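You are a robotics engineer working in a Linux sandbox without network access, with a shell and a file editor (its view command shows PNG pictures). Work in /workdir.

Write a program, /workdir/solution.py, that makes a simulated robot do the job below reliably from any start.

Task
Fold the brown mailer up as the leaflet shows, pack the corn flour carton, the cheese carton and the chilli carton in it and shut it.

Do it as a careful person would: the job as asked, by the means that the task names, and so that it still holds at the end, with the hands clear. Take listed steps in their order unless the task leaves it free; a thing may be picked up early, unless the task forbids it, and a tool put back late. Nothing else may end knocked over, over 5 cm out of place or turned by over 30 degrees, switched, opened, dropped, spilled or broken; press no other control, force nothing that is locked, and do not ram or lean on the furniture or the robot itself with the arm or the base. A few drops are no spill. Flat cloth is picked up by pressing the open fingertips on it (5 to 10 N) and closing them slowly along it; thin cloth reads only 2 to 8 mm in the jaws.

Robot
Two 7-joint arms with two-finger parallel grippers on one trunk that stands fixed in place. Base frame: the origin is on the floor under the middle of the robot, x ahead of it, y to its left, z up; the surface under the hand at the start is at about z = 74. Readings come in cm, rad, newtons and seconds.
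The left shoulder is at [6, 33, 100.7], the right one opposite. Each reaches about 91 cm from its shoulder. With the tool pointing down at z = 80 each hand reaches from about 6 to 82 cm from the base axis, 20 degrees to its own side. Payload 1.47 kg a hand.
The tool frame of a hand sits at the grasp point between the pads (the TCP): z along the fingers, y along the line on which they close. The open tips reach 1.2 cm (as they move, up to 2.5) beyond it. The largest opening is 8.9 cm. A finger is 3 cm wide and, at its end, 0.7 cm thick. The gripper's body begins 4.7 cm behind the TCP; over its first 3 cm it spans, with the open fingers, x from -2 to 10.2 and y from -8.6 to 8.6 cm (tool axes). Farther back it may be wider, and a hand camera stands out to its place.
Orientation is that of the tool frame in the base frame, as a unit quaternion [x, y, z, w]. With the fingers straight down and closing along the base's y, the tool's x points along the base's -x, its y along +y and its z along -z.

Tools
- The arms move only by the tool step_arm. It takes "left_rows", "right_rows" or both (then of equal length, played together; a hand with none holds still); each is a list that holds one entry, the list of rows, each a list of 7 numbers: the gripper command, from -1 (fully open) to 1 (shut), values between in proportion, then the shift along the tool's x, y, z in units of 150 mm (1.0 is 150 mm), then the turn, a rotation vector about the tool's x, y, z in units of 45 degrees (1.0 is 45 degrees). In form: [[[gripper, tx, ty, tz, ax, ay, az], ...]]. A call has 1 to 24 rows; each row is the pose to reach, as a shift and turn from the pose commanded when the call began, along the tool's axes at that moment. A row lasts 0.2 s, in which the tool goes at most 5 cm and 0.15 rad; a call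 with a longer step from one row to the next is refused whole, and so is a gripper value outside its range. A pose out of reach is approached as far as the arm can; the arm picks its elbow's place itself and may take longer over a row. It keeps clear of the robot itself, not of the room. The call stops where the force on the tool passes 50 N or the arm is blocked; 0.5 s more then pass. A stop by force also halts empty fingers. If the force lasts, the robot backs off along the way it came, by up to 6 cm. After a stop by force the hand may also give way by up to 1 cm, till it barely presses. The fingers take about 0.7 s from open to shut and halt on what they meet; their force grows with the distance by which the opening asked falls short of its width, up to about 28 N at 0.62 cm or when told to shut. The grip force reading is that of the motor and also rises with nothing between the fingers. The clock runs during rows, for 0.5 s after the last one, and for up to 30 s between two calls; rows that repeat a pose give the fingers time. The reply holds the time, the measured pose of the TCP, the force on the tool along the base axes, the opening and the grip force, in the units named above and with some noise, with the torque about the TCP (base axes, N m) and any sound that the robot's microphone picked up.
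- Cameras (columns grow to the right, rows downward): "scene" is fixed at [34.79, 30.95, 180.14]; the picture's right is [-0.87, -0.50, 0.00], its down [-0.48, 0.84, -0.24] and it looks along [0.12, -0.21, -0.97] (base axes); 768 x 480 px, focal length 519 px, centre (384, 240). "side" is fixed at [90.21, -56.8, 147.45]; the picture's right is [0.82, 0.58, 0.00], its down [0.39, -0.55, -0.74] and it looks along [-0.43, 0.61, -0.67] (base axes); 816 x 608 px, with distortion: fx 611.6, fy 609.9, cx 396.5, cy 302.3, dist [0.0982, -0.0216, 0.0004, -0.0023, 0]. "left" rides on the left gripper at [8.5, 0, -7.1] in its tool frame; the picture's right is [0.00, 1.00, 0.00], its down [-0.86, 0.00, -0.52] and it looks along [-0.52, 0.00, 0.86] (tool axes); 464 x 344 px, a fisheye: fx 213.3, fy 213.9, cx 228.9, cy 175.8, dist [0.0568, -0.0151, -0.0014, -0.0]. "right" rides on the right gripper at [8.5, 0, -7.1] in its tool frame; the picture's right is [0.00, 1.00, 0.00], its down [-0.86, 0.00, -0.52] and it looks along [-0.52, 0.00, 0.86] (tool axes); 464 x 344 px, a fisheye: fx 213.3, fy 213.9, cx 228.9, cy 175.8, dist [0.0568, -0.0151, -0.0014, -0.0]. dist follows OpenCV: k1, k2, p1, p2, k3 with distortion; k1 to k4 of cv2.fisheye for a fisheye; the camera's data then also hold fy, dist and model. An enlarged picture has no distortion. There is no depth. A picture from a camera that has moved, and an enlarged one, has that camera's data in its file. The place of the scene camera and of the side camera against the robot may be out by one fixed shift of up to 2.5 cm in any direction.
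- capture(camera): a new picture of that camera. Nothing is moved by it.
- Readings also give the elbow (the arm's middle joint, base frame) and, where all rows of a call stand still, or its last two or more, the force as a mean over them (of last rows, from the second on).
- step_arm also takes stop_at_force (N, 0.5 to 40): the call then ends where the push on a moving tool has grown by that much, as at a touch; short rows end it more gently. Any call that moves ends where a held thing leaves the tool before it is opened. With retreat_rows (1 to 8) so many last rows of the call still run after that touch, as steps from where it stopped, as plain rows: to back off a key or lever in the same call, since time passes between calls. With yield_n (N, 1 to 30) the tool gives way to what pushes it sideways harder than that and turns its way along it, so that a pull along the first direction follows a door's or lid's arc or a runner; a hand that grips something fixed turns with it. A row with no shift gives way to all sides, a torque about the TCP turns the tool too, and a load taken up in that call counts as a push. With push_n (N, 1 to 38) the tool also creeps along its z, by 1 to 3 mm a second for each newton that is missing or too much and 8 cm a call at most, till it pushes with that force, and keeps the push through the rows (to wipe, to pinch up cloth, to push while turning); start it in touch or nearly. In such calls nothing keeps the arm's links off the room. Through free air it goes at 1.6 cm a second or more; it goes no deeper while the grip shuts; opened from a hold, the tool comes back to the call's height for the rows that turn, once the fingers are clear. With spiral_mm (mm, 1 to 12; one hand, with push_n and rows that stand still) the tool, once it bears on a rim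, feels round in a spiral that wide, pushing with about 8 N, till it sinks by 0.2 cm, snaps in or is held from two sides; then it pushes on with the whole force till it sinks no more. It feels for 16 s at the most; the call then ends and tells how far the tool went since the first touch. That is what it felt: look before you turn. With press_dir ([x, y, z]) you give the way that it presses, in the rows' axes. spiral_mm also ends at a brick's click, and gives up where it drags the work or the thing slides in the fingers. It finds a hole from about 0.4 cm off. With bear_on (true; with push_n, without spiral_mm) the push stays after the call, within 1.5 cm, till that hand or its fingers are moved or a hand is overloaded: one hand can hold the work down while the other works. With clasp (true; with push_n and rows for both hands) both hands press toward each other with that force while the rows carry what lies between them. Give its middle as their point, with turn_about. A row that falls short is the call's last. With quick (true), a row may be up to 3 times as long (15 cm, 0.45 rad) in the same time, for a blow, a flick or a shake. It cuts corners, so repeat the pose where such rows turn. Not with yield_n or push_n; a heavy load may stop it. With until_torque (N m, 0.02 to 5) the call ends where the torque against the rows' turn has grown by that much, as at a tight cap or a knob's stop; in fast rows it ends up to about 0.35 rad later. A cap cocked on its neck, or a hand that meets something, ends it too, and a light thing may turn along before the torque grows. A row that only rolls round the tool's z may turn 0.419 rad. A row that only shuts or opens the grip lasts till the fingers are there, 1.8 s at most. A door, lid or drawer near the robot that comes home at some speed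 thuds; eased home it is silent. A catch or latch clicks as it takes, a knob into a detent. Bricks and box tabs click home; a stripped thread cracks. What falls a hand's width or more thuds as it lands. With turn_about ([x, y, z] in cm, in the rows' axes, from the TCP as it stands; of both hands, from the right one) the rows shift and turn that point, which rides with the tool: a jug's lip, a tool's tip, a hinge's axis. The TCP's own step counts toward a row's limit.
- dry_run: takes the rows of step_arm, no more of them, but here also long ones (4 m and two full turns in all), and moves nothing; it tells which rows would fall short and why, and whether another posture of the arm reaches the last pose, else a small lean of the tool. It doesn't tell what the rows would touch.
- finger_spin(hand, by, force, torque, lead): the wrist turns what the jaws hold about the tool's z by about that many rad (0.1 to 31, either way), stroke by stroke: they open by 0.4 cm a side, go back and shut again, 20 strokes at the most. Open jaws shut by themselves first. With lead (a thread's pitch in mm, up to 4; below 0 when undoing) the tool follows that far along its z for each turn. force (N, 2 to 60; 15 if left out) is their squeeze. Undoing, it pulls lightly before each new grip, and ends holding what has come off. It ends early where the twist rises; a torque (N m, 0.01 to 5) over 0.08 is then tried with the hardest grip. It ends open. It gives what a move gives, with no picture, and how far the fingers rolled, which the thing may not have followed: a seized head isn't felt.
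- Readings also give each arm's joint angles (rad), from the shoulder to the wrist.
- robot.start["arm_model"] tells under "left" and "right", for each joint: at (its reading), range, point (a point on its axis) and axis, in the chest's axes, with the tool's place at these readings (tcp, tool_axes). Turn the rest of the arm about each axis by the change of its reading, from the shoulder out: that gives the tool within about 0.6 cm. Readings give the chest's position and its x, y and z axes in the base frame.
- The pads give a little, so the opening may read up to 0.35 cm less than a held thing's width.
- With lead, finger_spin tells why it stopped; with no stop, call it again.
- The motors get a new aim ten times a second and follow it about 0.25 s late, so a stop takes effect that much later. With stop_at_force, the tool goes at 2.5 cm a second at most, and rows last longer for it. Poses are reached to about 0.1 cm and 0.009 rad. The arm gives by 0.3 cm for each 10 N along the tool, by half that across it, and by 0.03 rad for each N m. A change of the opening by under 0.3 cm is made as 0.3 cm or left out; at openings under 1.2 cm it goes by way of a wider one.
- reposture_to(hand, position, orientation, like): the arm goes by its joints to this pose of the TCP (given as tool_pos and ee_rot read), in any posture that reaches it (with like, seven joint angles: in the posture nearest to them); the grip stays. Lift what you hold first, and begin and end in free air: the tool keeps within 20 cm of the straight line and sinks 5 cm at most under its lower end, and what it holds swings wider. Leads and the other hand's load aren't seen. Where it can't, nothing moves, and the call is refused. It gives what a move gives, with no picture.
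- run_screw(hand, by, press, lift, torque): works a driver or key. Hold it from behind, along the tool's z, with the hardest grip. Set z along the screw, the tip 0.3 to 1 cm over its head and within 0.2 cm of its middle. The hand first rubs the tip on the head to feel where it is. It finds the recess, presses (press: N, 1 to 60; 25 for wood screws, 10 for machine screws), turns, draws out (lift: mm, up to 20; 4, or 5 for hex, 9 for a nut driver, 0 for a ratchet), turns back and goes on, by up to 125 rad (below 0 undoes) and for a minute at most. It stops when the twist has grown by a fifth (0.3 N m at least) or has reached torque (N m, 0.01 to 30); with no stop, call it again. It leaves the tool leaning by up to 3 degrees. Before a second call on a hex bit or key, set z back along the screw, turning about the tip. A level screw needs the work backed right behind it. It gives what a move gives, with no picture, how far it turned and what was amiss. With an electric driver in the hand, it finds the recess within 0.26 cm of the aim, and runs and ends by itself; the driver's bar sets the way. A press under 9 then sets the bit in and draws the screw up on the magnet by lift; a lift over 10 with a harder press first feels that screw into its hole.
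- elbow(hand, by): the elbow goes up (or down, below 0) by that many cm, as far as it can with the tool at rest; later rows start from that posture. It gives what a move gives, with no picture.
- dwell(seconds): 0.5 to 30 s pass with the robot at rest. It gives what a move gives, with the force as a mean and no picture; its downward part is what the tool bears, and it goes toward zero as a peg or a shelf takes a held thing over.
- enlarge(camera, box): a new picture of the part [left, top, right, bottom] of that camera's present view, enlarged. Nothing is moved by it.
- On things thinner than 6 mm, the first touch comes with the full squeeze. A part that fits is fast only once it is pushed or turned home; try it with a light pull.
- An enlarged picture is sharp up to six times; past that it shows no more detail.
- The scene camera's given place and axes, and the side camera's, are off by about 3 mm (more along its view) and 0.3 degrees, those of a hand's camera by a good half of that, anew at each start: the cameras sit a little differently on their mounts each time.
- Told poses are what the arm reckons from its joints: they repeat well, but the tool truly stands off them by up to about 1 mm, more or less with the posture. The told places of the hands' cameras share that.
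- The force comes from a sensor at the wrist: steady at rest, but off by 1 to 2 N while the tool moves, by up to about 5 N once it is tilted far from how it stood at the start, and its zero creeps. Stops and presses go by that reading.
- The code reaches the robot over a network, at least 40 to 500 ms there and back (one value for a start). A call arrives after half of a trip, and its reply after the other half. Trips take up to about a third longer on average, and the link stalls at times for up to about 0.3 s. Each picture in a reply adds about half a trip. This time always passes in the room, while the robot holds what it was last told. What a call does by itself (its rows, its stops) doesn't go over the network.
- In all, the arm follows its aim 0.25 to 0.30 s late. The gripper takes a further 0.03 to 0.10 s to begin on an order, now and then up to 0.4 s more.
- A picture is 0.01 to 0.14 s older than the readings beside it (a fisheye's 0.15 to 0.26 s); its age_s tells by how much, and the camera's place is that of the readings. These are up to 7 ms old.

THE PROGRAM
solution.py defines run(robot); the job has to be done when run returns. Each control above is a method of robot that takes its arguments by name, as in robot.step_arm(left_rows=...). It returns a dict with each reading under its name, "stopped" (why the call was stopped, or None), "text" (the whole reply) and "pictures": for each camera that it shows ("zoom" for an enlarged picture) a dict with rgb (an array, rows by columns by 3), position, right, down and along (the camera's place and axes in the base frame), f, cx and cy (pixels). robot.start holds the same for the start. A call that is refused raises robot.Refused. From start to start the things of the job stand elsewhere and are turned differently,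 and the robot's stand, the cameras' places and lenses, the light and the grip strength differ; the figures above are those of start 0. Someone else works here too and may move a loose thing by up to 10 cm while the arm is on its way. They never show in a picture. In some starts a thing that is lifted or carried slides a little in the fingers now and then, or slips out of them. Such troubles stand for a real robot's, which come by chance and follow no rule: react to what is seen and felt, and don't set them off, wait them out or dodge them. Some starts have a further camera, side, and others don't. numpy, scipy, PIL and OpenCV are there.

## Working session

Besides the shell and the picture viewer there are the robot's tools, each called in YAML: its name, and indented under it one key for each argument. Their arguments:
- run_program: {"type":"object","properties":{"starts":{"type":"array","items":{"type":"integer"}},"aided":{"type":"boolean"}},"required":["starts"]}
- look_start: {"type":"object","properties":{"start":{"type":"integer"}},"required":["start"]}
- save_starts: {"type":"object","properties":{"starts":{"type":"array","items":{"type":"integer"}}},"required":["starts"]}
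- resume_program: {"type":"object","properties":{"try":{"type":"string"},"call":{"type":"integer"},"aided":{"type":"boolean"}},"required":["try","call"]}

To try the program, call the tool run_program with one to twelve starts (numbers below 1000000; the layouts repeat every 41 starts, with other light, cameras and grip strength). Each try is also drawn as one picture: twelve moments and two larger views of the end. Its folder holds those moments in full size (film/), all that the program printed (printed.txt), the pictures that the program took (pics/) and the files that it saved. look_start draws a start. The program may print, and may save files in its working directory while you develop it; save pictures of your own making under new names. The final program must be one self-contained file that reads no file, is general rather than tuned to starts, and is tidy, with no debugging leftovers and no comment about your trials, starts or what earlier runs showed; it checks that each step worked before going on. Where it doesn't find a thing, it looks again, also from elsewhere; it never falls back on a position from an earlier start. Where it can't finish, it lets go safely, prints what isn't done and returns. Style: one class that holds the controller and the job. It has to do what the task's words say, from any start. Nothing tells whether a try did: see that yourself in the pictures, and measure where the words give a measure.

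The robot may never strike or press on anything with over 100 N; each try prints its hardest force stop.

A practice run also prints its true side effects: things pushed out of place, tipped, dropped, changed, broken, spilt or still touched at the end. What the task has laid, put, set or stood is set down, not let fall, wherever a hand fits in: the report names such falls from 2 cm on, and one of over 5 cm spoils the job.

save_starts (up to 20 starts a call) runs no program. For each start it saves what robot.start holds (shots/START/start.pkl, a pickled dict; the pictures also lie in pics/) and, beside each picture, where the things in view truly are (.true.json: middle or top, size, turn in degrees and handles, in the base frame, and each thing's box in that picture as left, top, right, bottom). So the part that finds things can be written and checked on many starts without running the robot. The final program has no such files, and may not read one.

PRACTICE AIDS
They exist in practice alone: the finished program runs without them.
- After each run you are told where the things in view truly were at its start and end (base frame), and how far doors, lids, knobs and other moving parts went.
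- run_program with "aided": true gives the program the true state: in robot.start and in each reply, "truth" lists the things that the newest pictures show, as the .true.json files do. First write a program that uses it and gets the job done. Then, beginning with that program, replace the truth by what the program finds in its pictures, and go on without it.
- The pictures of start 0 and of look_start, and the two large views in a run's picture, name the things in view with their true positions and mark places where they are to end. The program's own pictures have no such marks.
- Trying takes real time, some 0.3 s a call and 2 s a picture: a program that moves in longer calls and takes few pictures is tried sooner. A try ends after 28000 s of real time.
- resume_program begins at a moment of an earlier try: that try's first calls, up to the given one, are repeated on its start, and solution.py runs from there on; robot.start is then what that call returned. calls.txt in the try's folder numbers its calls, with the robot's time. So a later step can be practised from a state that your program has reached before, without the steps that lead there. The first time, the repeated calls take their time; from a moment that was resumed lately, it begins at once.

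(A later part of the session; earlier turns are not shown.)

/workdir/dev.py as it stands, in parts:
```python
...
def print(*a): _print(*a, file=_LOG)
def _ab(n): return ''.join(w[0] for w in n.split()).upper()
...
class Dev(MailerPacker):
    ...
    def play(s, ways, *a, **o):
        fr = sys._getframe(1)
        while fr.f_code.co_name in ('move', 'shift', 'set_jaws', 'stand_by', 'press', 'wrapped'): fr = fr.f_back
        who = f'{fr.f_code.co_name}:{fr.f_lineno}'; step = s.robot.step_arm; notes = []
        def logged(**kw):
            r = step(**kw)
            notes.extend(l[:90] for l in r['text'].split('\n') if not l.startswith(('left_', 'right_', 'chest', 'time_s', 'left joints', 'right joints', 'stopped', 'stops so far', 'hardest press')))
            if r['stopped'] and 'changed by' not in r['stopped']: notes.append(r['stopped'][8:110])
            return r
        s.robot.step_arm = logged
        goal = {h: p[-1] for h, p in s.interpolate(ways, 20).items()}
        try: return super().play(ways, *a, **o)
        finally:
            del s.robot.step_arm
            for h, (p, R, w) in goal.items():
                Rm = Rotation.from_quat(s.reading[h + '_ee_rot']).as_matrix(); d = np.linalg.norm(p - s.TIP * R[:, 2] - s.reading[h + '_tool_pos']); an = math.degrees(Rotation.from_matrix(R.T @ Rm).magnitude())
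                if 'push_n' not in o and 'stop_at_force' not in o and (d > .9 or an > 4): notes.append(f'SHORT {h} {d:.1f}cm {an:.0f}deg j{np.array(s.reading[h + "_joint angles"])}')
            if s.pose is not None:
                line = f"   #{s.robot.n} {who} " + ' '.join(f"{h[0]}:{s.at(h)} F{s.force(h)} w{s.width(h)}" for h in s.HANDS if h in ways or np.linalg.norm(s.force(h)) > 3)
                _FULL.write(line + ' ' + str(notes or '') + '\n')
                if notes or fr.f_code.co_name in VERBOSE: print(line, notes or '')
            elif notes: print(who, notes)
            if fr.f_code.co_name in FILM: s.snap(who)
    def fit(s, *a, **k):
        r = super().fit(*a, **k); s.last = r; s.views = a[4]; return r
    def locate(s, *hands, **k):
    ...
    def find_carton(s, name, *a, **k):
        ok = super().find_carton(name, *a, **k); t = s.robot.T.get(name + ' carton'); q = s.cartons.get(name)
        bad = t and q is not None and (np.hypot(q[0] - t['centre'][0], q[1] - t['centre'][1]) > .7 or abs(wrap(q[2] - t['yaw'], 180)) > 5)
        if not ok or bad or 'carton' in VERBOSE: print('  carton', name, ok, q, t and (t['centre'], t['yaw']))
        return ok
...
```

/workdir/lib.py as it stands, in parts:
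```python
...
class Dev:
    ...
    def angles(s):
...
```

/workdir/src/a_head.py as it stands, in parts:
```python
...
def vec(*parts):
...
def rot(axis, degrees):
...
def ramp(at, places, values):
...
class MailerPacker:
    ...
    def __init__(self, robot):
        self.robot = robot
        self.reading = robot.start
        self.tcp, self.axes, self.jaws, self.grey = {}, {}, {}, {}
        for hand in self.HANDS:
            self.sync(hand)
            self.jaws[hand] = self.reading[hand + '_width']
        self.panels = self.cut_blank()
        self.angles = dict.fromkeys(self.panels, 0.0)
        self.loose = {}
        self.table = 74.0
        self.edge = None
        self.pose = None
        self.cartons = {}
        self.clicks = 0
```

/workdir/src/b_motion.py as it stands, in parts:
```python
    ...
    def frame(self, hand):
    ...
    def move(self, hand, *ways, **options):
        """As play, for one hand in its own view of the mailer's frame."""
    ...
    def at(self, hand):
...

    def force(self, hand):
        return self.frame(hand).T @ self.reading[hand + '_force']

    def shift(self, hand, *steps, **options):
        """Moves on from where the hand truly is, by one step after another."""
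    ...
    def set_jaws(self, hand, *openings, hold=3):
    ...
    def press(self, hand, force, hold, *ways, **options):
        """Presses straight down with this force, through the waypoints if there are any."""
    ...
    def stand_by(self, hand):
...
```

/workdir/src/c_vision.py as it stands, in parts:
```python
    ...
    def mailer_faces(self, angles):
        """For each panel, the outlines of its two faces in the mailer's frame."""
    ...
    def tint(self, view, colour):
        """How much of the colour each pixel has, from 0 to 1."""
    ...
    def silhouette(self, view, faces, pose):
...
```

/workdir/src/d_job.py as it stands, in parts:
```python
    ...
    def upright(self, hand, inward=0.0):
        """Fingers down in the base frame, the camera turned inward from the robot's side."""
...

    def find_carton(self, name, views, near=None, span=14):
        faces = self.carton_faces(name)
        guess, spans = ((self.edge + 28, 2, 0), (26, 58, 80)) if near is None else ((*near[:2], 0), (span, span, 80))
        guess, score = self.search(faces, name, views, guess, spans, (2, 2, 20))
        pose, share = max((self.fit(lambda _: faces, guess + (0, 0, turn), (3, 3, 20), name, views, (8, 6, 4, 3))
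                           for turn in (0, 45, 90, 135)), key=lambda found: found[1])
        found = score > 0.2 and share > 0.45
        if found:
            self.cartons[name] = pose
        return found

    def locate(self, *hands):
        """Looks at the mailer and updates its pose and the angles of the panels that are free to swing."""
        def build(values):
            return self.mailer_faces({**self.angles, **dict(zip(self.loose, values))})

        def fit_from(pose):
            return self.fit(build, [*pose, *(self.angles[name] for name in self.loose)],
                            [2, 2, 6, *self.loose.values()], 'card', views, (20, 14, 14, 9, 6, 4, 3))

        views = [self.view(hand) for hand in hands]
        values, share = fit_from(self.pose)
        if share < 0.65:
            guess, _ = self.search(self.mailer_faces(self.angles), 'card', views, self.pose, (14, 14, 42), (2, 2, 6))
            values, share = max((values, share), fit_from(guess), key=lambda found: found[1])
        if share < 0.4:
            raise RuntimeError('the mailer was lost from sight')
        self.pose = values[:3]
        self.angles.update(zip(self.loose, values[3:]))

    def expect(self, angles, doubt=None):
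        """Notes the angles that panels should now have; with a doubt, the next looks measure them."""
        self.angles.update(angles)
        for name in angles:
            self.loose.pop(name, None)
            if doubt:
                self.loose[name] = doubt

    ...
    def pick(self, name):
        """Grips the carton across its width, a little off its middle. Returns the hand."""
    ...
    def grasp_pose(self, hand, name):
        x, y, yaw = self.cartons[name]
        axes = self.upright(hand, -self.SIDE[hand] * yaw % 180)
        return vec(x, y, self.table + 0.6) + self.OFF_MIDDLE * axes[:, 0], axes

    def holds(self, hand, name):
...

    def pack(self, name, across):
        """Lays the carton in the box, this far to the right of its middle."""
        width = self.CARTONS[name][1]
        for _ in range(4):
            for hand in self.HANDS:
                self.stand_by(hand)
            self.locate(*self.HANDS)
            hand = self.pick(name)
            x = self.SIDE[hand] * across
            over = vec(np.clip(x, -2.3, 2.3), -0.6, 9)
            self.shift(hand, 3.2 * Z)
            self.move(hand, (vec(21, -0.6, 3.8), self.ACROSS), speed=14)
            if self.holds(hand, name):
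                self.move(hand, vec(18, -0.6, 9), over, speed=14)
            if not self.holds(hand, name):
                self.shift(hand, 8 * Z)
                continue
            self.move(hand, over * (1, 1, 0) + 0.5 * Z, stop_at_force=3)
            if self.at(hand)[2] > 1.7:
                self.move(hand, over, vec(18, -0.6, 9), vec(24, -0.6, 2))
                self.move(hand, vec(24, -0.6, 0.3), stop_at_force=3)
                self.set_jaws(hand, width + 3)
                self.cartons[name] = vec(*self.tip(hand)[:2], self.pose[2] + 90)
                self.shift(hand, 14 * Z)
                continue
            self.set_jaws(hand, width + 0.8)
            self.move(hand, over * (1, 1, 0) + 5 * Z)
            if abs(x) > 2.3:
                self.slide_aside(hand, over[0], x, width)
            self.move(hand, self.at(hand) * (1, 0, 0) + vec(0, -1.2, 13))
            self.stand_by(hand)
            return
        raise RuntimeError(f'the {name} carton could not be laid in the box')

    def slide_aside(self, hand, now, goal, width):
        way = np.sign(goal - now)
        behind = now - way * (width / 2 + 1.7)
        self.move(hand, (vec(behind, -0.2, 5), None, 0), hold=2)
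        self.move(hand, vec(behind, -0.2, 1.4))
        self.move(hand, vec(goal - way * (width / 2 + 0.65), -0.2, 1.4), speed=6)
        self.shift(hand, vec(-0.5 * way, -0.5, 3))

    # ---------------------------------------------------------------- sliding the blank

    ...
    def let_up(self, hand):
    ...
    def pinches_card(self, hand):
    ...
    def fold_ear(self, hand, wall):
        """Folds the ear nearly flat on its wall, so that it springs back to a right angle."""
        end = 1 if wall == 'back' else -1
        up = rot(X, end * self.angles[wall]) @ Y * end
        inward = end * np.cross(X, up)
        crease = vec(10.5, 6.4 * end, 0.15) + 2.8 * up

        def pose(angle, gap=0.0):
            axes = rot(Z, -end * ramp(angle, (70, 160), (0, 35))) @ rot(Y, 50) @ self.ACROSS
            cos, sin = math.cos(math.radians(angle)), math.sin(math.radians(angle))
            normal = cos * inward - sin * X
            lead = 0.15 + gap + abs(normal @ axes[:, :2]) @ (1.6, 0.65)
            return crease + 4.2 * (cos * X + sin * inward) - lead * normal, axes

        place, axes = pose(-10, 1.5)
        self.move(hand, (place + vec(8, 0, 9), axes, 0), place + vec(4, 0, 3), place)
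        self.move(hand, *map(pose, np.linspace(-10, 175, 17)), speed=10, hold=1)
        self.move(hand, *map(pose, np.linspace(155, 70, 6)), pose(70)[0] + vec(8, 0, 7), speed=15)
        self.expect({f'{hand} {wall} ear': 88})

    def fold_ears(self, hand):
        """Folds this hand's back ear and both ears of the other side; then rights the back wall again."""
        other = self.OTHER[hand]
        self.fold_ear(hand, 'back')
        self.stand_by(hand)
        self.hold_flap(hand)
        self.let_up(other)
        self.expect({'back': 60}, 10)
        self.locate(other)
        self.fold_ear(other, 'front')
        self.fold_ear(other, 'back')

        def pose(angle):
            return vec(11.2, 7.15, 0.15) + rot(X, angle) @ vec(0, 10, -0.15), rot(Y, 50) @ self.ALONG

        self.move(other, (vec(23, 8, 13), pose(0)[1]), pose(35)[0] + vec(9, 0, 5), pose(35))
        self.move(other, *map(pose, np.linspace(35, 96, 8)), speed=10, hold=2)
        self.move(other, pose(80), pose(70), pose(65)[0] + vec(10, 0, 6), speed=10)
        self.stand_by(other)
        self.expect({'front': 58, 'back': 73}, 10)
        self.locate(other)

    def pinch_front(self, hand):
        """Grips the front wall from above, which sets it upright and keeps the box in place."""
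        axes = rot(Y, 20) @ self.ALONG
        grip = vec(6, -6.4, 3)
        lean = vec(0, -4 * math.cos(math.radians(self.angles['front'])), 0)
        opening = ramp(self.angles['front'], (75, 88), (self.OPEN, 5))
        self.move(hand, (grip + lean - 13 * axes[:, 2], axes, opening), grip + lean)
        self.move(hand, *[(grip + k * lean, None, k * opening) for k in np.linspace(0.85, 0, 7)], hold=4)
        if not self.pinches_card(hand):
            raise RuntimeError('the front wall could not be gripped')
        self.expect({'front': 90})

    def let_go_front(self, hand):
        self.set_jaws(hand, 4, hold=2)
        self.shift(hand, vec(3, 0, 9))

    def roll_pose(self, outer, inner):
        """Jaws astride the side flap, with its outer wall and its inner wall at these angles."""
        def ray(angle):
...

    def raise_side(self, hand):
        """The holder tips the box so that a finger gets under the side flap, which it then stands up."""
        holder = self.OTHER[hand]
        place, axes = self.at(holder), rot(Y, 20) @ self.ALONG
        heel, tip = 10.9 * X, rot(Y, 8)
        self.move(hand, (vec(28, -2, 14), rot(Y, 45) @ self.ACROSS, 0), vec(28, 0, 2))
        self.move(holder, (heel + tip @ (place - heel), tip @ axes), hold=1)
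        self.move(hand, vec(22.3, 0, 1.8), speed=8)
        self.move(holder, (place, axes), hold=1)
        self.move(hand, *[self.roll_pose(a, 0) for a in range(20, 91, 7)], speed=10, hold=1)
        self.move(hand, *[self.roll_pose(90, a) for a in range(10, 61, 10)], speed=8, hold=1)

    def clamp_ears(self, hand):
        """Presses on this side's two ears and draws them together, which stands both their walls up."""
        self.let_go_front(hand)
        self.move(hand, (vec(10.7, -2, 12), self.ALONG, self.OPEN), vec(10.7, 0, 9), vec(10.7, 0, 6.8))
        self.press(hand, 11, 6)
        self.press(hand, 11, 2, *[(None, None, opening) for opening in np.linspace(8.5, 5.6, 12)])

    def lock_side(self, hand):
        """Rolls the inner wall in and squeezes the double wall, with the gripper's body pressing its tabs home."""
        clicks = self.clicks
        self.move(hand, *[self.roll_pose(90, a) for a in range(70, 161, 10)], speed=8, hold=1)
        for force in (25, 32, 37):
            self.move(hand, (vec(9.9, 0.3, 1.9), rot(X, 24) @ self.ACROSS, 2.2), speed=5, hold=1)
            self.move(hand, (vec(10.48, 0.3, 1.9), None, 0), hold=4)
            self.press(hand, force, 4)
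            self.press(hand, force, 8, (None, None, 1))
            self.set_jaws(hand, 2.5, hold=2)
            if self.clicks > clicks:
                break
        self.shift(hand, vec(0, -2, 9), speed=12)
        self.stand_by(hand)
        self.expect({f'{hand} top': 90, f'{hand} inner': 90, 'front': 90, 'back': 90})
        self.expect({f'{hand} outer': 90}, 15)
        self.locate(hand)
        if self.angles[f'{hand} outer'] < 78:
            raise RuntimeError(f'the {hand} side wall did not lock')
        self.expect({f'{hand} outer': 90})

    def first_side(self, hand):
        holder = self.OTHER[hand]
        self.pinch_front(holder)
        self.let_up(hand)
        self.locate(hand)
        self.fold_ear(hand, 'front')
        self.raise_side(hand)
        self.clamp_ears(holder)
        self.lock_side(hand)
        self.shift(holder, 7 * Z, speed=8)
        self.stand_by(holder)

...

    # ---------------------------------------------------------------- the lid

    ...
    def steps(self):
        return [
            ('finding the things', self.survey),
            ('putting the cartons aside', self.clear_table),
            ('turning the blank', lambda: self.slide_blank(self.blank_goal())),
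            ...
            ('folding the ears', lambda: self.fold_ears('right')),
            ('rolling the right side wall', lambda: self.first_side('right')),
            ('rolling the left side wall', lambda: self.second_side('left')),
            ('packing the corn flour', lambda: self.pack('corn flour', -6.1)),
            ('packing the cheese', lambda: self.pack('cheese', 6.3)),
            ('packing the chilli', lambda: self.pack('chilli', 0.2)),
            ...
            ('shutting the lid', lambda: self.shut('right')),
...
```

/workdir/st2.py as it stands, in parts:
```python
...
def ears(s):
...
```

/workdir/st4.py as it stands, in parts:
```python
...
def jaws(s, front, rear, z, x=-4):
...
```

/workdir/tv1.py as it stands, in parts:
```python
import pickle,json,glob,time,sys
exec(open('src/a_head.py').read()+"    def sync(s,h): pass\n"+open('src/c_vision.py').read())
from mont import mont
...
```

```bash
cd /workdir && cat runs/049_start6/log.txt | cut -c1-200
```

```text
8 rolling the right side wall #120 t=0 real=0
   #123 let_up:596 r:[20.3 -0.7 12.1] F[-0.6  0.  -0.5] w8.89 ['SHORT right 0.9cm 1deg j[-1.5  0.6  1.6  2.4 -0.   0.7 -1.5]']
  loc#125 err -0.1,0.1,-0 sh0.90 L~0 B~68 | M47.6,1.9,-87 BW=68 FW=90 LBE=80 LFE=83 RBE=79
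   #137 clamp_ears:827 l:[10.7  0.   6.8] F[-0.1 -0.1 -0.2] w8.89 
   #138 clamp_ears:828 l:[10.6  0.   5.1] F[ 0.2 -0.9  6.4] w9.09 
   #139 clamp_ears:829 l:[10.5  0.2  4.9] F[-0.6  0.1  9.8] w5.81 
   #141 lock_side:834 l:[10.5  0.2  4.9] F[ 0.6 -0.3  4. ] w5.72 r:[9.5 0.  1.2] F[ 0.3 -0.2  1.4] w3.04 ['in row 11 (right hand): the held thing left the tool; the commanded pose is now the measured 
   #142 lock_side:836 l:[10.5  0.2  4.9] F[ 0.3 -0.2  4.3] w5.72 r:[9.9 0.3 1.9] F[-1.7  0.3 -1.3] w2.09 
   #143 lock_side:837 l:[10.5  0.2  4.9] F[-0.2  0.4  4.1] w5.72 r:[10.5  0.3  1.9] F[-2.3 -1.2 -0.3] w0.97 
   #144 lock_side:838 l:[10.5  0.2  4.9] F[0.3 0.2 4.2] w5.72 r:[10.5  0.3  1.7] F[ 7.1 -8.8 25. ] w0.97 
   #145 lock_side:839 l:[10.5  0.2  4.9] F[ 0.2 -0.7  4.3] w5.72 r:[10.4  0.2  1.3] F[ 4.4 -7.4 25.1] w1.12 ['heard: click, click']
   #146 lock_side:840 l:[10.5  0.2  4.9] F[ 0.5 -1.2  4.7] w5.76 r:[10.4  0.2  1.3] F[-0.7  0.  -0.5] w2.44 
   #147 lock_side:843 l:[10.5  0.2  4.9] F[ 0.4 -1.2  4.4] w5.76 r:[10.5 -1.9  9.3] F[-0.  -0.1 -0.6] w2.44 ['SHORT right 1.1cm 1deg j[-1.   0.4  1.6  2.5 -1.2  0.6 -1.7]']
   #148 lock_side:844 l:[10.5  0.2  4.9] F[ 0.5 -1.4  4.4] w5.72 r:[26. -3. 22.] F[ 0.1 -0.1 -0.6] w0.0 
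  loc#149 err 0.1,0.1,1 sh0.92 L~-6 RO~93 | M47.9,2.0,-87 BW=87 FW=90 LBE=81 LFE=82 L=-2 RIW=92
  [end #152] M48.0,2.1,-87 LBE=80 LFE=81 RFE=90 RIW=92 ROW=90 RWT=88
9 rolling the left side wall #152 t=381 real=207
  loc#154 err -0.3,0.0,-0 sh0.94 L~-6 | M48.0,2.1,-87 LBE=80 LFE=81 RFE=90 RIW=92 ROW=90 RWT=88
  loc#157 err -0.2,-0.1,-0 sh1.00 L~-5 | M47.7,2.0,-87 BW=88 FW=90 LBE=80 LFE=81 RBE=90 RFE=90 RIW=92 ROW=90 RWT=88
   #170 lock_side:834 l:[ 9.5 -0.   1.2] F[-0.4  1.   4.7] w3.41 
   #171 lock_side:836 l:[9.9 0.3 1.9] F[-0.6  4.1  4.8] w3.37 r:[ 5.8 -6.2  3. ] F[ 1.2 -4.  -0.5] w0.33 
   #172 lock_side:837 l:[10.5  0.3  1.9] F[-0.   4.4  4.4] w3.37 r:[ 5.8 -6.2  3. ] F[ 0.2 -3.6 -1. ] w0.33 
   #174 lock_side:838 l:[10.5  0.7  1.6] F[0.1 5.3 9.2] w3.04 ['in row 4 (left hand): the held thing left the tool; the commanded pose is now the measured one']
   #175 lock_side:839 l:[10.2  0.7  1.5] F[ 0.3  2.7 23.6] w2.99 
   #177 lock_side:840 l:[10.2  0.7  1.5] F[-0.5  1.6  3.3] w3.04 ['in row 3 (left hand): the held thing left the tool; the commanded pose is now the measured one']
   #178 lock_side:836 l:[9.9 0.3 1.9] F[-0.4  0.5  0.3] w3.04 
   #180 lock_side:837 l:[10.5  0.3  1.9] F[-0.7 -0.  -0.1] w3.04 ['in row 3 (left hand): the held thing left the tool; the commanded pose is now the measured one']
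   #181 lock_side:838 l:[9.9 0.6 1.6] F[-0.5 -0.5 31.5] w3.04 
   #184 lock_side:839 l:[9.3 0.9 1.4] F[ 0.6 -0.5 32.6] w3.04 ['in row 1 (left hand): the held thing left the tool; the commanded pose is now the measured one', 'in row 3 (left hand): the held thing l
   #185 lock_side:840 l:[9.3 0.9 1.4] F[-0.5 -0.6  2.1] w3.12 
   #186 lock_side:836 l:[9.9 0.3 1.9] F[-1.8  8.  18.7] w3.04 
   #187 lock_side:837 l:[10.5  0.3  1.9] F[-1.5  7.2 19.6] w3.04 
   #188 lock_side:838 l:[10.6  0.7  1.4] F[ 0.7  4.  35.8] w2.99 
   #189 lock_side:839 l:[10.5  0.7  1.4] F[ 0.9  3.8 38.3] w2.99 
   #190 lock_side:840 l:[10.5  0.7  1.4] F[-0.5 -0.1  1.6] w3.12 
   #191 lock_side:843 l:[11.  -2.1  8.6] F[-0.7 -0.9 -0.8] w3.12 ['SHORT left 2.3cm 1deg j[ 2.  -0.6 -1.4  2.5 -1.4  0.9 -1.5]']
   #192 lock_side:844 l:[26. -3. 22.] F[-0.3 -0.  -0.4] w3.04 
  loc#193 err -0.2,-0.0,-0 sh0.74 L~-5 LO~96 | M47.2,2.3,-85 BW=88 FW=91 LFE=76 RBE=90 RFE=90 RIW=92 ROW=90 RWT=88
  [end #197] M47.2,2.3,-85 LBE=86 LFE=76 LWT=26 RFE=90 RIW=92 ROW=90 RWT=88
10 packing the corn flour #197 t=482 real=430
   #198 pack:524 l:[26. -3. 22.] F[-0.3 -0.  -0.4] w3.04 
   #199 pack:524 r:[26. -3. 22.] F[-0.5  0.4 -0.9] w0.0 
  loc#201 err -0.2,0.1,-1 sh0.75 L~-4 | M47.2,2.3,-85 LBE=86 LFE=76 LWT=26 RBE=90 RFE=90 RIW=92 ROW=90 RWT=88
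   #208 pack:529 l:[43.5  8.6  3.8] F[ 0.1 -0.4 -1.1] w4.95 
   #209 pack:530 l:[21.  -0.6  3.8] F[-0.3 -0.4 -0.9] w4.95 
   #210 pack:532 l:[ 2.3 -0.6  9. ] F[-0.4 -0.  -1. ] w4.95 
   #211 pack:536 l:[ 2.3 -0.9  3.9] F[-0.3 -0.3 -1. ] w4.95 
   #212 pack:538 l:[24.  -0.6  2. ] F[-0.1 -0.3 -0.6] w4.95 
   #213 pack:539 l:[24.  -0.5  0.6] F[-0.5  0.1 -0.1] w4.95 
   #214 pack:540 l:[24.  -0.5  0.6] F[-0.2 -0.1 -0.1] w8.03 
   #215 pack:542 l:[24.  -0.5 14.6] F[ 0.2 -0.1 -0.5] w8.03 
   #216 pack:524 l:[26. -3. 22.] F[-0.3 -0.2 -0.4] w0.0 
   #217 pack:524 r:[26. -3. 22.] F[-0.2  0.3 -0.4] w0.0 
  loc#219 err -0.3,0.0,-0 sh0.75 L~1 | M47.6,-2.8,-82 LWT=24 RBE=90 RFE=90 RIW=92 ROW=90 RWT=88
   #226 pack:529 l:[29.2  1.3  3.8] F[-0.1 -0.2 -1. ] w4.95 
   #227 pack:530 l:[21.  -0.6  3.8] F[-0.1 -0.2 -1. ] w4.95 
   #228 pack:532 l:[ 2.3 -0.6  9. ] F[-0.2  0.2 -1.1] w4.95 
   #229 pack:536 l:[ 2.4 -0.6  0.8] F[-0.3  0.1 -0.1] w4.95 
   #230 pack:544 l:[ 2.4 -0.6  0.8] F[-0.2 -0.2 -0.1] w5.83 
   #231 pack:545 l:[ 2.3 -0.6  5. ] F[-0.2  0.1 -0.1] w5.83 
   #236 pack:548 l:[ 2.5 -1.2 13. ] F[-0.1 -0.3 -0.2] w0.0 
   #237 pack:549 l:[26. -3. 22.] F[-0.4 -0.2 -0.2] w0.0 
11 packing the cheese #237 t=540 real=497
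   #238 pack:524 l:[26. -3. 22.] F[-0.3 -0.  -0.3] w0.0 
   #239 pack:524 r:[26. -3. 22.] F[-0.1  0.1 -0.4] w0.0 
  loc#241 err -0.3,0.1,0 sh0.78 L~1 | M47.5,-1.6,-83 LBE=83 LFE=76 LWT=24 RFE=90 ROW=90 RWT=88
   #248 pack:529 r:[31.6 -5.3  3.8] F[-0.2  0.3 -1.2] w4.49 
   #249 pack:530 r:[21.  -0.6  3.8] F[-0.7  0.4 -1.1] w4.49 
   #250 pack:532 r:[ 2.3 -0.6  9. ] F[-0.1 -0.4 -1.3] w4.49 
   #251 pack:536 r:[ 2.2 -0.5  0.9] F[-0.4  0.1 -0.1] w4.49 
   #252 pack:544 r:[ 2.2 -0.5  0.9] F[-0.1  0.3 -0.3] w5.32 
   #253 pack:545 r:[ 2.3 -0.6  5. ] F[-0.  -0.1 -0.9] w5.32 
   #258 pack:548 r:[ 3.  -1.2 13. ] F[ 0.1  0.1 -0.4] w0.0 
   #259 pack:549 r:[26. -3. 22.] F[-0.7  0.2  0.1] w0.0 
12 packing the chilli #259 t=570 real=529
   #260 pack:524 l:[26. -3. 22.] F[-0.3 -0.1  0.2] w0.0 
   #261 pack:524 r:[26. -3. 22.] F[-0.4  0.1 -0.2] w0.0 
  loc#263 err -0.3,-0.0,-0 sh0.77 L~1 | M47.6,-1.9,-82 LBE=83 LFE=76 LWT=24 RBE=90 RFE=90 RIW=92 ROW=90 RWT=88
   #270 pack:529 r:[34.1 16.2  3.9] F[ 0.1  0.3 -0.5] w3.96 
   #271 pack:530 r:[21.  -0.6  3.8] F[-0.9 -0.5 -1.3] w3.96 
   #272 pack:532 r:[ 0.2 -0.6  9. ] F[-0.4  0.3 -1.2] w3.96 
   #273 pack:536 r:[ 0.2 -0.5  2.1] F[-0.3 -0.1 -1.1] w3.96 
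   #274 pack:538 r:[24.  -0.6  2. ] F[-0.5  0.2 -1.2] w3.96 
   #275 pack:539 r:[24.  -0.6  0.9] F[-0.1  0.3 -0.9] w3.96 
   #276 pack:540 r:[24.  -0.6  0.9] F[-0.1  0.3 -0.5] w7.04 
   #277 pack:542 r:[24.  -0.6 14.9] F[ 0.1  0.5 -0.4] w7.04 
   #278 pack:524 l:[26. -3. 22.] F[ 0.   0.  -0.2] w0.0 
   #279 pack:524 r:[26. -3. 22.] F[-0.4  0.1 -0.3] w0.0 
  loc#281 err -0.3,0.0,-1 sh0.79 L~1 | M47.6,-1.9,-82 LBE=83 LFE=76 LWT=24 RBE=90 RFE=90 RIW=92 ROW=90 RWT=88
   #289 pack:529 r:[24.2  0.9  3.9] F[-0.7  0.4 -1.1] w3.96 
   #291 pack:530 r:[21.  -0.6  3.8] F[ 0.6  0.  -1.2] w3.96 
   #292 pack:532 r:[ 0.2 -0.6  9. ] F[-0.1  0.4 -0.8] w3.96 
   #293 pack:536 r:[ 0.2 -0.5  2.1] F[-0.2  0.3 -0.7] w3.96 
   #294 pack:538 r:[24.  -0.6  2. ] F[-0.3  0.2 -1.1] w3.96 
   #295 pack:539 r:[24.  -0.6  0.6] F[ 0.1 -0.1 -0.8] w3.96 
   #296 pack:540 r:[24.  -0.6  0.6] F[-0.2  0.  -0.9] w7.04 
   #297 pack:542 r:[23.9 -0.6 14.6] F[-0.  -0.2 -0.8] w7.04 
   #298 pack:524 l:[26. -3. 22.] F[-0.3 -0.   0. ] w0.0 
   #299 pack:524 r:[26. -3. 22.] F[-0.4  0.3 -0.3] w0.0 
  loc#301 err -0.3,0.0,-1 sh0.80 L~1 | M47.6,-1.9,-82 LBE=83 LFE=76 LWT=24 RBE=90 RFE=90 RIW=92 ROW=90 RWT=88
   #309 pack:529 r:[24.1  0.8  3.8] F[ 0.   0.  -0.7] w3.96 
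   #311 pack:530 r:[21.  -0.6  3.8] F[-0.1 -0.3 -0.8] w3.96 
   #312 pack:532 r:[ 0.2 -0.6  9. ] F[ 0.1  0.5 -1.6] w3.96 
   #313 pack:536 r:[ 0.3 -0.5  1.4] F[0.2 0.5 0. ] w3.96 
   #314 pack:544 r:[ 0.3 -0.5  1.4] F[-0.   0.5 -0.5] w4.84 
   #315 pack:545 r:[ 0.2 -0.6  5. ] F[ 0.1  0.5 -1. ] w4.84 
   #316 pack:548 r:[ 0.2 -1.2 13. ] F[-0.5  0.2 -0.3] w4.84 
   #317 pack:549 r:[26. -3. 22.] F[-0.4 -0.  -0.4] w0.0 
  [end #318] M47.6,-1.9,-82 LBE=83 LFE=76 LWT=24 RBE=90 RFE=90 RIW=92 ROW=90 RWT=88
13 folding the tuck and the wings #318 t=668 real=639
  loc#320 err -0.3,0.1,-1 sh0.77 L~1 | M47.6,-1.9,-82 LBE=83 LFE=76 LWT=24 RBE=90 RFE=90 RIW=92 ROW=90 RWT=88
  loc#323 err -0.1,0.1,0 sh0.87 L~0 | M47.3,-1.9,-83 BW=91 FW=90 LBE=83 LFE=76 LWT=24 RFE=90 RIW=92
   #324 crease_tuck:891 r:[18.6  1.5 27.8] F[ 0.   0.2 -0.7] w3.04 ['right hand out of reach, approached as far as the arm can: row 9 (row 9: joint 7 at its en', 'SHORT right 14.7cm 57deg j[ 1.   1.3 
   #325 crease_tuck:892 r:[18.6  1.5 27.8] F[-0.1  0.3 -0.4] w5.24 ['right hand out of reach, approached as far as the arm can: row 1 (row 1: joint 7 at its en', 'SHORT right 14.7cm 57deg j[ 1.   1.3 
FAILED RuntimeError('the tuck could not be gripped') 
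  [fail #326] M47.3,-1.9,-83 BW=91 FW=90 LBE=83 LFE=76 LWT=24 RFE=90 RIW=92
   #330 let_go:993 r:[19.   1.6 28.6] F[ 0.2  0.2 -0.6] w7.24 ['right hand out of reach, approached as far as the arm can: row 1 (row 1: joint 7 at its en', 'SHORT right 7.1cm 0deg j[ 0.9  1.4 -2.2  1
```

```bash
cd /workdir && sed -n '/#155/,/#170/p' runs/049_start6/full.txt | cut -c1-170; sed -n '/#26[4-9]/p;/#28[2-9]/p;/#29[01]/p' runs/049_start6/full.txt | cut -c1-330;  sed -n '/#324/p' runs/049_start6/full.txt; ls runs/049_start6/pics | head -50
```

```text
   #155 pinch_front:789 r:[ 6.  -6.4  3. ] F[-0.8  0.3 -0.9] w4.95 
   #156 pinch_front:790 r:[ 6.  -6.4  3. ] F[ 0.1  0.2 -0.7] w0.29 
   #158 fold_ear:756 l:[ 14.1 -10.4   3. ] F[ 1.1  0.3 -0.4] w0.0 
   #159 fold_ear:757 l:[ 6.5 -4.4  3. ] F[2.4 2.3 0. ] w0.0 
   #160 fold_ear:758 l:[21.  -2.8 10. ] F[ 0.7 -0.2 -0.4] w0.0 
   #161 fold_ear:756 l:[14.1 10.4  3. ] F[ 0.9  0.3 -0.4] w0.0 
   #162 fold_ear:757 l:[6.5 4.4 3. ] F[ 0.3 -1.7 -1.3] w0.0 
   #163 fold_ear:758 l:[21.   2.8 10. ] F[ 0.7  0.1 -0.6] w0.0 
   #164 raise_side:817 l:[28.  0.  2.] F[ 0.7  0.1 -0.5] w0.0 
   #165 raise_side:818 r:[ 6.3 -6.2  3.7] F[-0.2  0.1 -0.7] w0.29 
   #166 raise_side:819 l:[22.3  0.   1.8] F[ 0.9  0.1 -0.5] w0.0 
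   #167 raise_side:820 r:[ 5.8 -6.2  3. ] F[1.  0.1 0.9] w0.29 
   #168 raise_side:821 l:[11.4  0.  11.2] F[ 0.7  0.  -0.6] w0.0 
   #169 raise_side:822 l:[ 8.6 -0.   7.2] F[1.3 1.1 1.7] w6.05 
   #170 lock_side:834 l:[ 9.5 -0.   1.2] F[-0.4  1.   4.7] w3.41 
   #264 pick:450 r:[34.1 16.3 14.6] F[-0.4  0.2 -0.9] w7.0 
   #266 pick:459 r:[34.1 16.3  3.1] F[ 0.   0.1 -0.5] w7.0 
   #267 pick:460 r:[34.1 16.3  0.6] F[-0.   0.4 -0.6] w7.0 
   #268 pick:461 r:[34.1 16.3  0.6] F[-0.   0.4 -0.6] w4.6 
   #269 pick:462 r:[34.1 16.3  0.6] F[-0.   0.4 -0.6] w3.96 
   #283 pick:450 r:[24.   0.2 14.6] F[-0.2  0.3 -0.6] w7.0 
   #285 pick:459 r:[24.1  0.9  3.1] F[0.1 0.1 0. ] w7.0 
   #286 pick:460 r:[24.1  0.9  0.6] F[ 0.2  0.4 -0.1] w7.0 
   #287 pick:461 r:[24.1  0.9  0.6] F[ 0.   0.3 -0.2] w4.6 
   #288 pick:462 r:[24.1  0.9  0.6] F[-0.   0.5 -0.2] w3.96 
   #289 pack:529 r:[24.2  0.9  3.9] F[-0.7  0.4 -1.1] w3.96 
   #291 pack:530 r:[21.  -0.6  3.8] F[ 0.6  0.  -1.2] w3.96 
   #324 crease_tuck:891 r:[18.6  1.5 27.8] F[ 0.   0.2 -0.7] w3.04 ['right hand out of reach, approached as far as the arm can: row 9 (row 9: joint 7 at its en', 'SHORT right 14.7cm 57deg j[ 1.   1.3 -2.1  1.6  1.5  2.6  3.1]']
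152_side.json
152_side.png
157_right.json
157_right.png
184_right.json
184_right.png
188_side.json
188_side.png
189_left.json
189_left.png
190_right.json
190_right.png
193_left.json
193_left.png
233_left.json
233_left.png
237_side.json
237_side.png
240_left.json
240_left.png
241_right.json
241_right.png
243_left.json
243_left.png
259_left.json
259_left.png
260_right.json
260_right.png
262_left.json
262_left.png
282_left.json
282_left.png
283_right.json
283_right.png
285_right.json
285_right.png
305_left.json
305_left.png
306_right.json
306_right.png
308_right.json
308_right.png
324_left.json
324_left.png
325_right.json
325_right.png
328_right.json
328_right.png
345_left.json
345_left.png
```

```bash
cd /workdir && cat runs/049_start6/calls.txt | sed -n '160,200p' | cut -c1-120; cat mont.py; ls runs/049_start6/film; python3 mont.py /tmp/m.png 2 0.9 runs/049_start6/pics/188_side.png runs/049_start6/pics/237_side.png runs/049_start6/pics/233_left.png runs/049_start6/pics/240_left.png
```

```text
160 399.1 s step_arm
161 401.3 s step_arm
162 405.5 s step_arm
163 408.2 s step_arm
164 410.4 s step_arm
165 411.6 s step_arm
166 413.0 s step_arm
167 414.1 s step_arm
168 417.2 s step_arm
169 419.1 s step_arm
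170 421.9 s step_arm
171 423.5 s step_arm
172 425.1 s step_arm
173 426.4 s step_arm
174 427.2 s step_arm
175 434.4 s step_arm
176 436.6 s step_arm
177 437.3 s step_arm
178 438.3 s step_arm
179 439.2 s step_arm
180 440.2 s step_arm
181 441.8 s step_arm
182 443.5 s step_arm
183 444.6 s step_arm
184 446.2 s step_arm
185 453.5 s step_arm
186 454.5 s step_arm
187 456.1 s step_arm
188 457.7 s step_arm
189 464.9 s step_arm
190 472.3 s step_arm
191 473.7 s step_arm
192 475.7 s step_arm
193 475.7 s capture
194 477.2 s step_arm
195 478.4 s step_arm
196 481.8 s step_arm
197 481.9 s capture
198 482.9 s step_arm
199 483.9 s step_arm
200 484.0 s capture
import sys, cv2, numpy as np
def mont(files, out, cols=3, scale=1.0, labels=None):
    ims=[cv2.imread(f) if isinstance(f,str) else f for f in files]
    ims=[cv2.resize(i,None,fx=scale,fy=scale,interpolation=cv2.INTER_AREA if scale<1 else cv2.INTER_CUBIC) for i in ims]
    h=max(i.shape[0] for i in ims); w=max(i.shape[1] for i in ims)
    rows=(len(ims)+cols-1)//cols
    M=np.zeros((rows*h,cols*w,3),np.uint8)
    for k,i in enumerate(ims):
        r,c=divmod(k,cols); M[r*h:r*h+i.shape[0],c*w:c*w+i.shape[1]]=i
        t=labels[k] if labels else (files[k].split('/')[-1] if isinstance(files[k],str) else str(k))
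        cv2.putText(M,t,(c*w+3,r*h+14),0,0.45,(0,0,0),3); cv2.putText(M,t,(c*w+3,r*h+14),0,0.45,(0,255,255),1)
    cv2.imwrite(out,M)
if __name__=='__main__':
    mont(sys.argv[4:],sys.argv[1],int(sys.argv[2]),float(sys.argv[3]))
00_261s.png
01_276s.png
02_357s.png
03_378s.png
04_399s.png
05_445s.png
06_472s.png
07_525s.png
08_553s.png
09_584s.png
10_655s.png
11_687s.png
```

View /tmp/m.png

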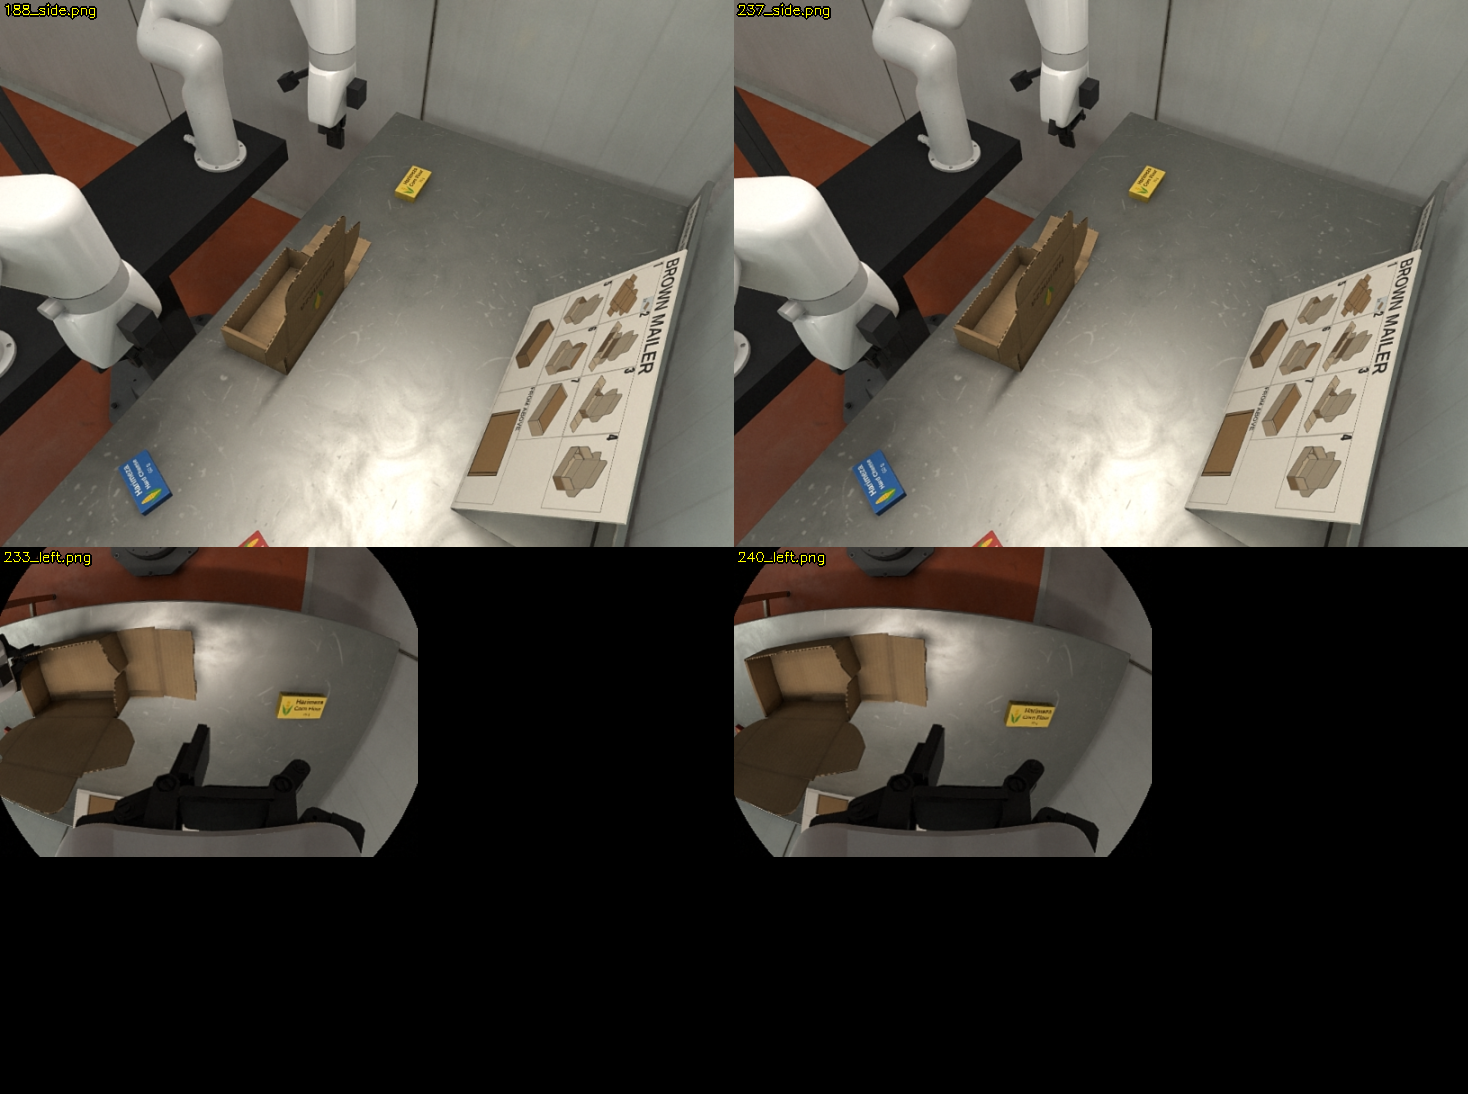

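```bash
cd /workdir
python3 - <<'E'
p='src/d_job.py'; s=open(p).read()
def rep(a,b):
    global s
    assert s.count(a)==1,(a,s.count(a)); s=s.replace(a,b)
def between(a,b,new):
    global s
    i=s.index(a); j=s.index(b,i); s=s[:i]+new+s[j:]
between("    def fold_ears(","    def let_go_front",'''    def fold_ears(self, hand):
        """Folds all four ears. The hand ends gripping the front wall."""
        for worker in (hand, self.OTHER[hand]):
            if worker != hand:
                self.pinch_front(hand, 15)
                self.let_up(worker)
                self.locate(worker)
            for wall in ('front', 'back'):
                for _ in range(3):
                    self.fold_ear(worker, wall)
                    self.stand_by(worker)
                    self.locate(worker)
                    if not self.shows_instead({f'{worker} {wall} ear': 5}):
                        break
                else:
                    raise RuntimeError(f'the {worker} {wall} ear could not be folded')

    def right_back_wall(self, hand):
        """Pushes the back wall up again, which the work on its ears has let sag."""
        def pose(angle):
            return vec(11.2, 7.15, 0.15) + rot(X, angle) @ vec(0, 10, -0.15), rot(Y, 50) @ self.ALONG

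        self.move(hand, (vec(23, 8, 13), pose(0)[1]), pose(35)[0] + vec(9, 0, 5), pose(35))
        self.move(hand, *map(pose, np.linspace(35, 96, 8)), speed=10, hold=2)
        self.move(hand, pose(80), pose(70), pose(65)[0] + vec(10, 0, 6), speed=10)
        self.expect({'back': 71}, 8)

    def pinch_front(self, hand, lean=0):
        """Grips the front wall from above and holds it at this lean, which keeps the box in place."""
        axes = rot(X, lean) @ rot(Y, 20) @ self.ALONG
        grip = vec(6, -6.4, 0.15) + rot(X, lean) @ Z * 2.85
        for _ in range(3):
            self.locate(hand)
            sag = 90 - lean - self.angles['front']
            aside, opening = -0.07 * sag * Y, ramp(sag, (0, 15), (6, self.OPEN))
            self.move(hand, (grip + aside - 13 * axes[:, 2], axes, opening), grip + aside)
            self.move(hand, *[(grip + k * aside, None, k * opening) for k in np.linspace(0.85, 0, 7)], hold=4)
            if self.pinches_card(hand):
                self.expect({'front': 90 - lean})
                return
            self.let_go_front(hand)
            self.stand_by(hand)
        raise RuntimeError('the front wall could not be gripped')

''')
rep("""        self.expect({f'{hand} {wall} ear': 88})
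""","""        self.expect({f'{hand} {wall} ear': 85})
        if wall in self.loose:
            self.expect({wall: min(self.angles[wall], 57)}, 8)
""")
between("    def raise_side(","    def clamp_ears",'''    def raise_side(self, hand):
        """The other hand tips the box so that a finger gets under the side flap, which it then folds up."""
        holder = self.OTHER[hand]
        place, axes = self.at(holder), self.attitude(holder)
        heel, tip = 10.9 * X, rot(Y, 8)
        for _ in range(3):
            self.move(hand, (vec(28, -2, 14), rot(Y, 45) @ self.ACROSS, 0), vec(28, 0, 1.5))
            self.move(holder, (heel + tip @ (place - heel), tip @ axes), hold=1)
            self.move(hand, vec(22.3, 0, 1.5), speed=8)
            self.move(holder, (place, axes), hold=1)
            self.move(hand, *[self.roll_pose(a, 0) for a in range(20, 98, 7)], speed=10, hold=1)
            self.move(hand, *[self.roll_pose(a, 0) for a in range(84, 35, -12)], vec(27, 0, 14), speed=12)
            self.stand_by(hand)
            self.expect({f'{hand} outer': 50}, 10)
            self.locate(hand)
            if not self.shows_instead({f'{hand} outer': 0}):
                return
        raise RuntimeError(f'the {hand} side wall could not be raised')

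    def raise_sides(self, hand):
        """Raises both side flaps while front and back still lean, so that the ears cannot catch on them."""
        other = self.OTHER[hand]
        self.right_back_wall(hand)
        self.raise_side(hand)
        self.let_go_front(other)
        self.stand_by(other)
        self.expect({'front': 72}, 8)
        self.pinch_front(hand, 15)
        self.locate(other)
        self.raise_side(other)

    def start_roll(self, hand):
        """Stands the outer wall up and bends the inner wall over between the jaws."""
        self.move(hand, (vec(27, -1, 14), rot(Y, 45) @ self.ACROSS, 0), self.roll_pose(30, 0))
        self.move(hand, *[self.roll_pose(a, 0) for a in range(41, 91, 7)], speed=10, hold=1)
        self.move(hand, *[self.roll_pose(90, a) for a in range(10, 61, 10)], speed=8, hold=1)

''')
between("        self.expect({f'{hand} top': 90","    # ---------------------------------------------------------------- the lid",'''        self.expect({f'{hand} {panel}': 90 for panel in ('outer', 'top', 'inner', 'front ear', 'back ear')})
        self.expect({'front': 90, 'back': 89})
        self.locate(hand)
        if self.shows_instead({f'{hand} outer': 52, f'{hand} top': 50, f'{hand} inner': 60}):
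            raise RuntimeError(f'the {hand} side wall did not lock')

    def first_side(self, hand):
        holder = self.OTHER[hand]
        self.start_roll(hand)
        self.clamp_ears(holder)
        self.lock_side(hand)
        self.shift(holder, 9 * Z, speed=8)
        self.stand_by(holder)

    def second_side(self, hand):
        holder = self.OTHER[hand]
        self.pinch_front(holder)
        self.locate(hand)
        self.start_roll(hand)
        self.lock_side(hand)
        self.let_go_front(holder)
        self.stand_by(holder)

''')
rep("""            self.locate(*self.HANDS)
            self.pinch_front(holder)
""","""            self.pinch_front(holder)
""")
rep("""            ('rolling the right side wall',""","""            ('raising the side walls', lambda: self.raise_sides('left')),
            ('rolling the right side wall',""")
rep("""        views = [self.view(hand) for hand in hands]
        values, share = fit_from(self.pose)
""","""        views = self.views = [self.view(hand) for hand in hands]
        values, share = fit_from(self.pose)
""")
rep("""    def expect(self""",'''    def shows_instead(self, angles):
        """Whether the last look shows card where it would only be if panels had these angles."""
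        found = []
        for view in self.views:
            feared, hoped = (self.silhouette(view, self.mailer_faces({**self.angles, **change}), self.pose)
                             for change in (angles, {}))
            telling = (cv2.erode(feared, np.ones((3, 3))) > cv2.dilate(hoped, np.ones((7, 7)))) & view['lit']
            found.extend(self.tint(view, 'card')[telling])
        return len(found) > 30 and np.mean(found) > 0.5

    def expect(self''')
rep("self.upright(hand, -self.SIDE[hand] * yaw % 180)","self.upright(hand, (15 - self.SIDE[hand] * yaw) % 180 - 15)")
between("    def pack(","    # ---------------------------------------------------------------- sliding",'''    def pack(self, name, across):
        """Lays the carton in the box, this far to the right of its middle."""
        for _ in range(4):
            hand = self.pick(name)
            holder, goal = self.OTHER[hand], self.SIDE[hand] * across
            self.shift(hand, 3.2 * Z)
            self.steady_box(holder)
            self.lay_in(hand, name, np.clip(goal, -2.3, 2.3))
            for _ in range(3):
                now = self.find_in_box(hand, name)
                if now is None or abs(goal) < 3 or abs(goal - now) < 0.5:
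                    break
                self.slide_aside(hand, now, goal, self.CARTONS[name][1])
            self.shift(holder, vec(4, 0, 8))
            for either in self.HANDS:
                self.stand_by(either)
            if now is not None:
                return
        raise RuntimeError(f'the {name} carton could not be laid in the box')

    def steady_box(self, hand):
        """Rests the fingertips on this hand's side wall."""
        for _ in range(3):
            self.locate(hand)
            self.move(hand, (vec(15, -1.5, 13), rot(Y, 45) @ self.ACROSS, 0), vec(10.05, -1.5, 8))
            self.press(hand, 7, 6)
            if abs(self.at(hand)[2] - 7.1) < 0.6:
                return
            self.shift(hand, vec(4, 0, 8))
            self.stand_by(hand)
        raise RuntimeError('the box could not be steadied')

    def lay_in(self, hand, name, x):
        """Carries the carton low over the table, lifts it over the wall and lowers it until it bears."""
        width, over = self.CARTONS[name][1], vec(x, -0.6, 8.4)
        self.move(hand, (vec(21, -0.6, 3.8), self.ACROSS), speed=14)
        if self.holds(hand, name):
            self.move(hand, vec(17, -0.6, 8.4), over, speed=14)
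        if self.holds(hand, name):
            if not self.move(hand, over - 4.4 * Z, stop_at_force=5):
                self.press(hand, 4, 12)
            if self.at(hand)[2] > 1.9 and self.holds(hand, name):
                self.move(hand, over, vec(17, -0.6, 8.4), vec(24, -0.6, 2.5), speed=14)
                self.press(hand, 4, 8)
        self.cartons[name] = vec(*self.tip(hand)[:2], self.pose[2] + 90)
        self.set_jaws(hand, width + 0.8)

    def find_in_box(self, hand, name):
        """Where the carton lies across the box, or None if it is not in it."""
        self.move(hand, self.at(hand) * (1, 0, 0) + vec(0, -1.2, 13), (None, None, 0), hold=2)
        if self.find_carton(name, [self.view(hand)], self.cartons[name]):
            x, y, _ = self.frame(hand).T @ (*(self.cartons[name] - self.pose)[:2], 0)
            if abs(x) < 9 and abs(y) < 4.5:
                return x
        return None

    def slide_aside(self, hand, now, goal, width):
        way = np.sign(goal - now)
        behind = now - way * (width / 2 + 1.7)
        self.move(hand, vec(behind, -0.2, 9), vec(behind, -0.2, 1.4))
        self.move(hand, vec(goal - way * (width / 2 + 0.65), -0.2, 1.4), speed=6)
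        self.shift(hand, vec(-0.5 * way, -0.5, 3))

''')
rep("'corn flour', -6.1)","'corn flour', -6.3)"); rep("'cheese', 6.3)","'cheese', 6.5)")
open(p,'w').write(s)
p='src/b_motion.py'; s=open(p).read()
rep("""    def force(self""","""    def attitude(self, hand):
        return self.frame(hand).T @ self.axes[hand] * (1, self.SIDE[hand], 1)

    def force(self""")
open(p,'w').write(s)
p='src/a_head.py'; s=open(p).read()
rep("        self.clicks = 0\n","        self.views = []\n        self.clicks = 0\n")
open(p,'w').write(s)
p='dev.py'; s=open(p).read()
rep("s.last = r; s.views = a[4]; return r","s.last = r; return r")
rep("""    def find_carton(s""","""    def shows_instead(s, angles):
        found = []
        for view in s.views:
            feared, hoped = (s.silhouette(view, s.mailer_faces({**s.angles, **change}), s.pose) for change in (angles, {}))
            found.extend(s.tint(view, 'card')[(cv2.erode(feared, np.ones((3, 3))) > cv2.dilate(hoped, np.ones((7, 7)))) & view['lit']])
        r = super().shows_instead(angles); print(f'     instead {_ab(list(angles)[0])} n={len(found)} m={np.mean(found or [0]):.2f}', r); return r
    def find_carton(s""")
rep("if not ok or bad or 'carton' in VERBOSE:","if not ok or bad or 'carton' in VERBOSE or sys._getframe(1).f_code.co_name == 'find_in_box':")
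rep("""notes.append(f'SHORT""","""notes.append(f'SHORT""")
rep("(d > .9 or an > 4)","(d > (1.7 if fr.f_code.co_name in ('let_up', 'lock_side', 'start_front_crease') else .9) or an > 4)")
rep("notes.append(r['stopped'][8:110])","notes.append('HELD-LEFT' if 'held thing' in r['stopped'] else r['stopped'][8:110])")
open(p,'w').write(s)
E
./b.py from=045:7 snap=7,8,9,10,13,14,15 v=clamp_ears,lay_in,steady_box,shut
```

```text
resume 045_start6 99
```

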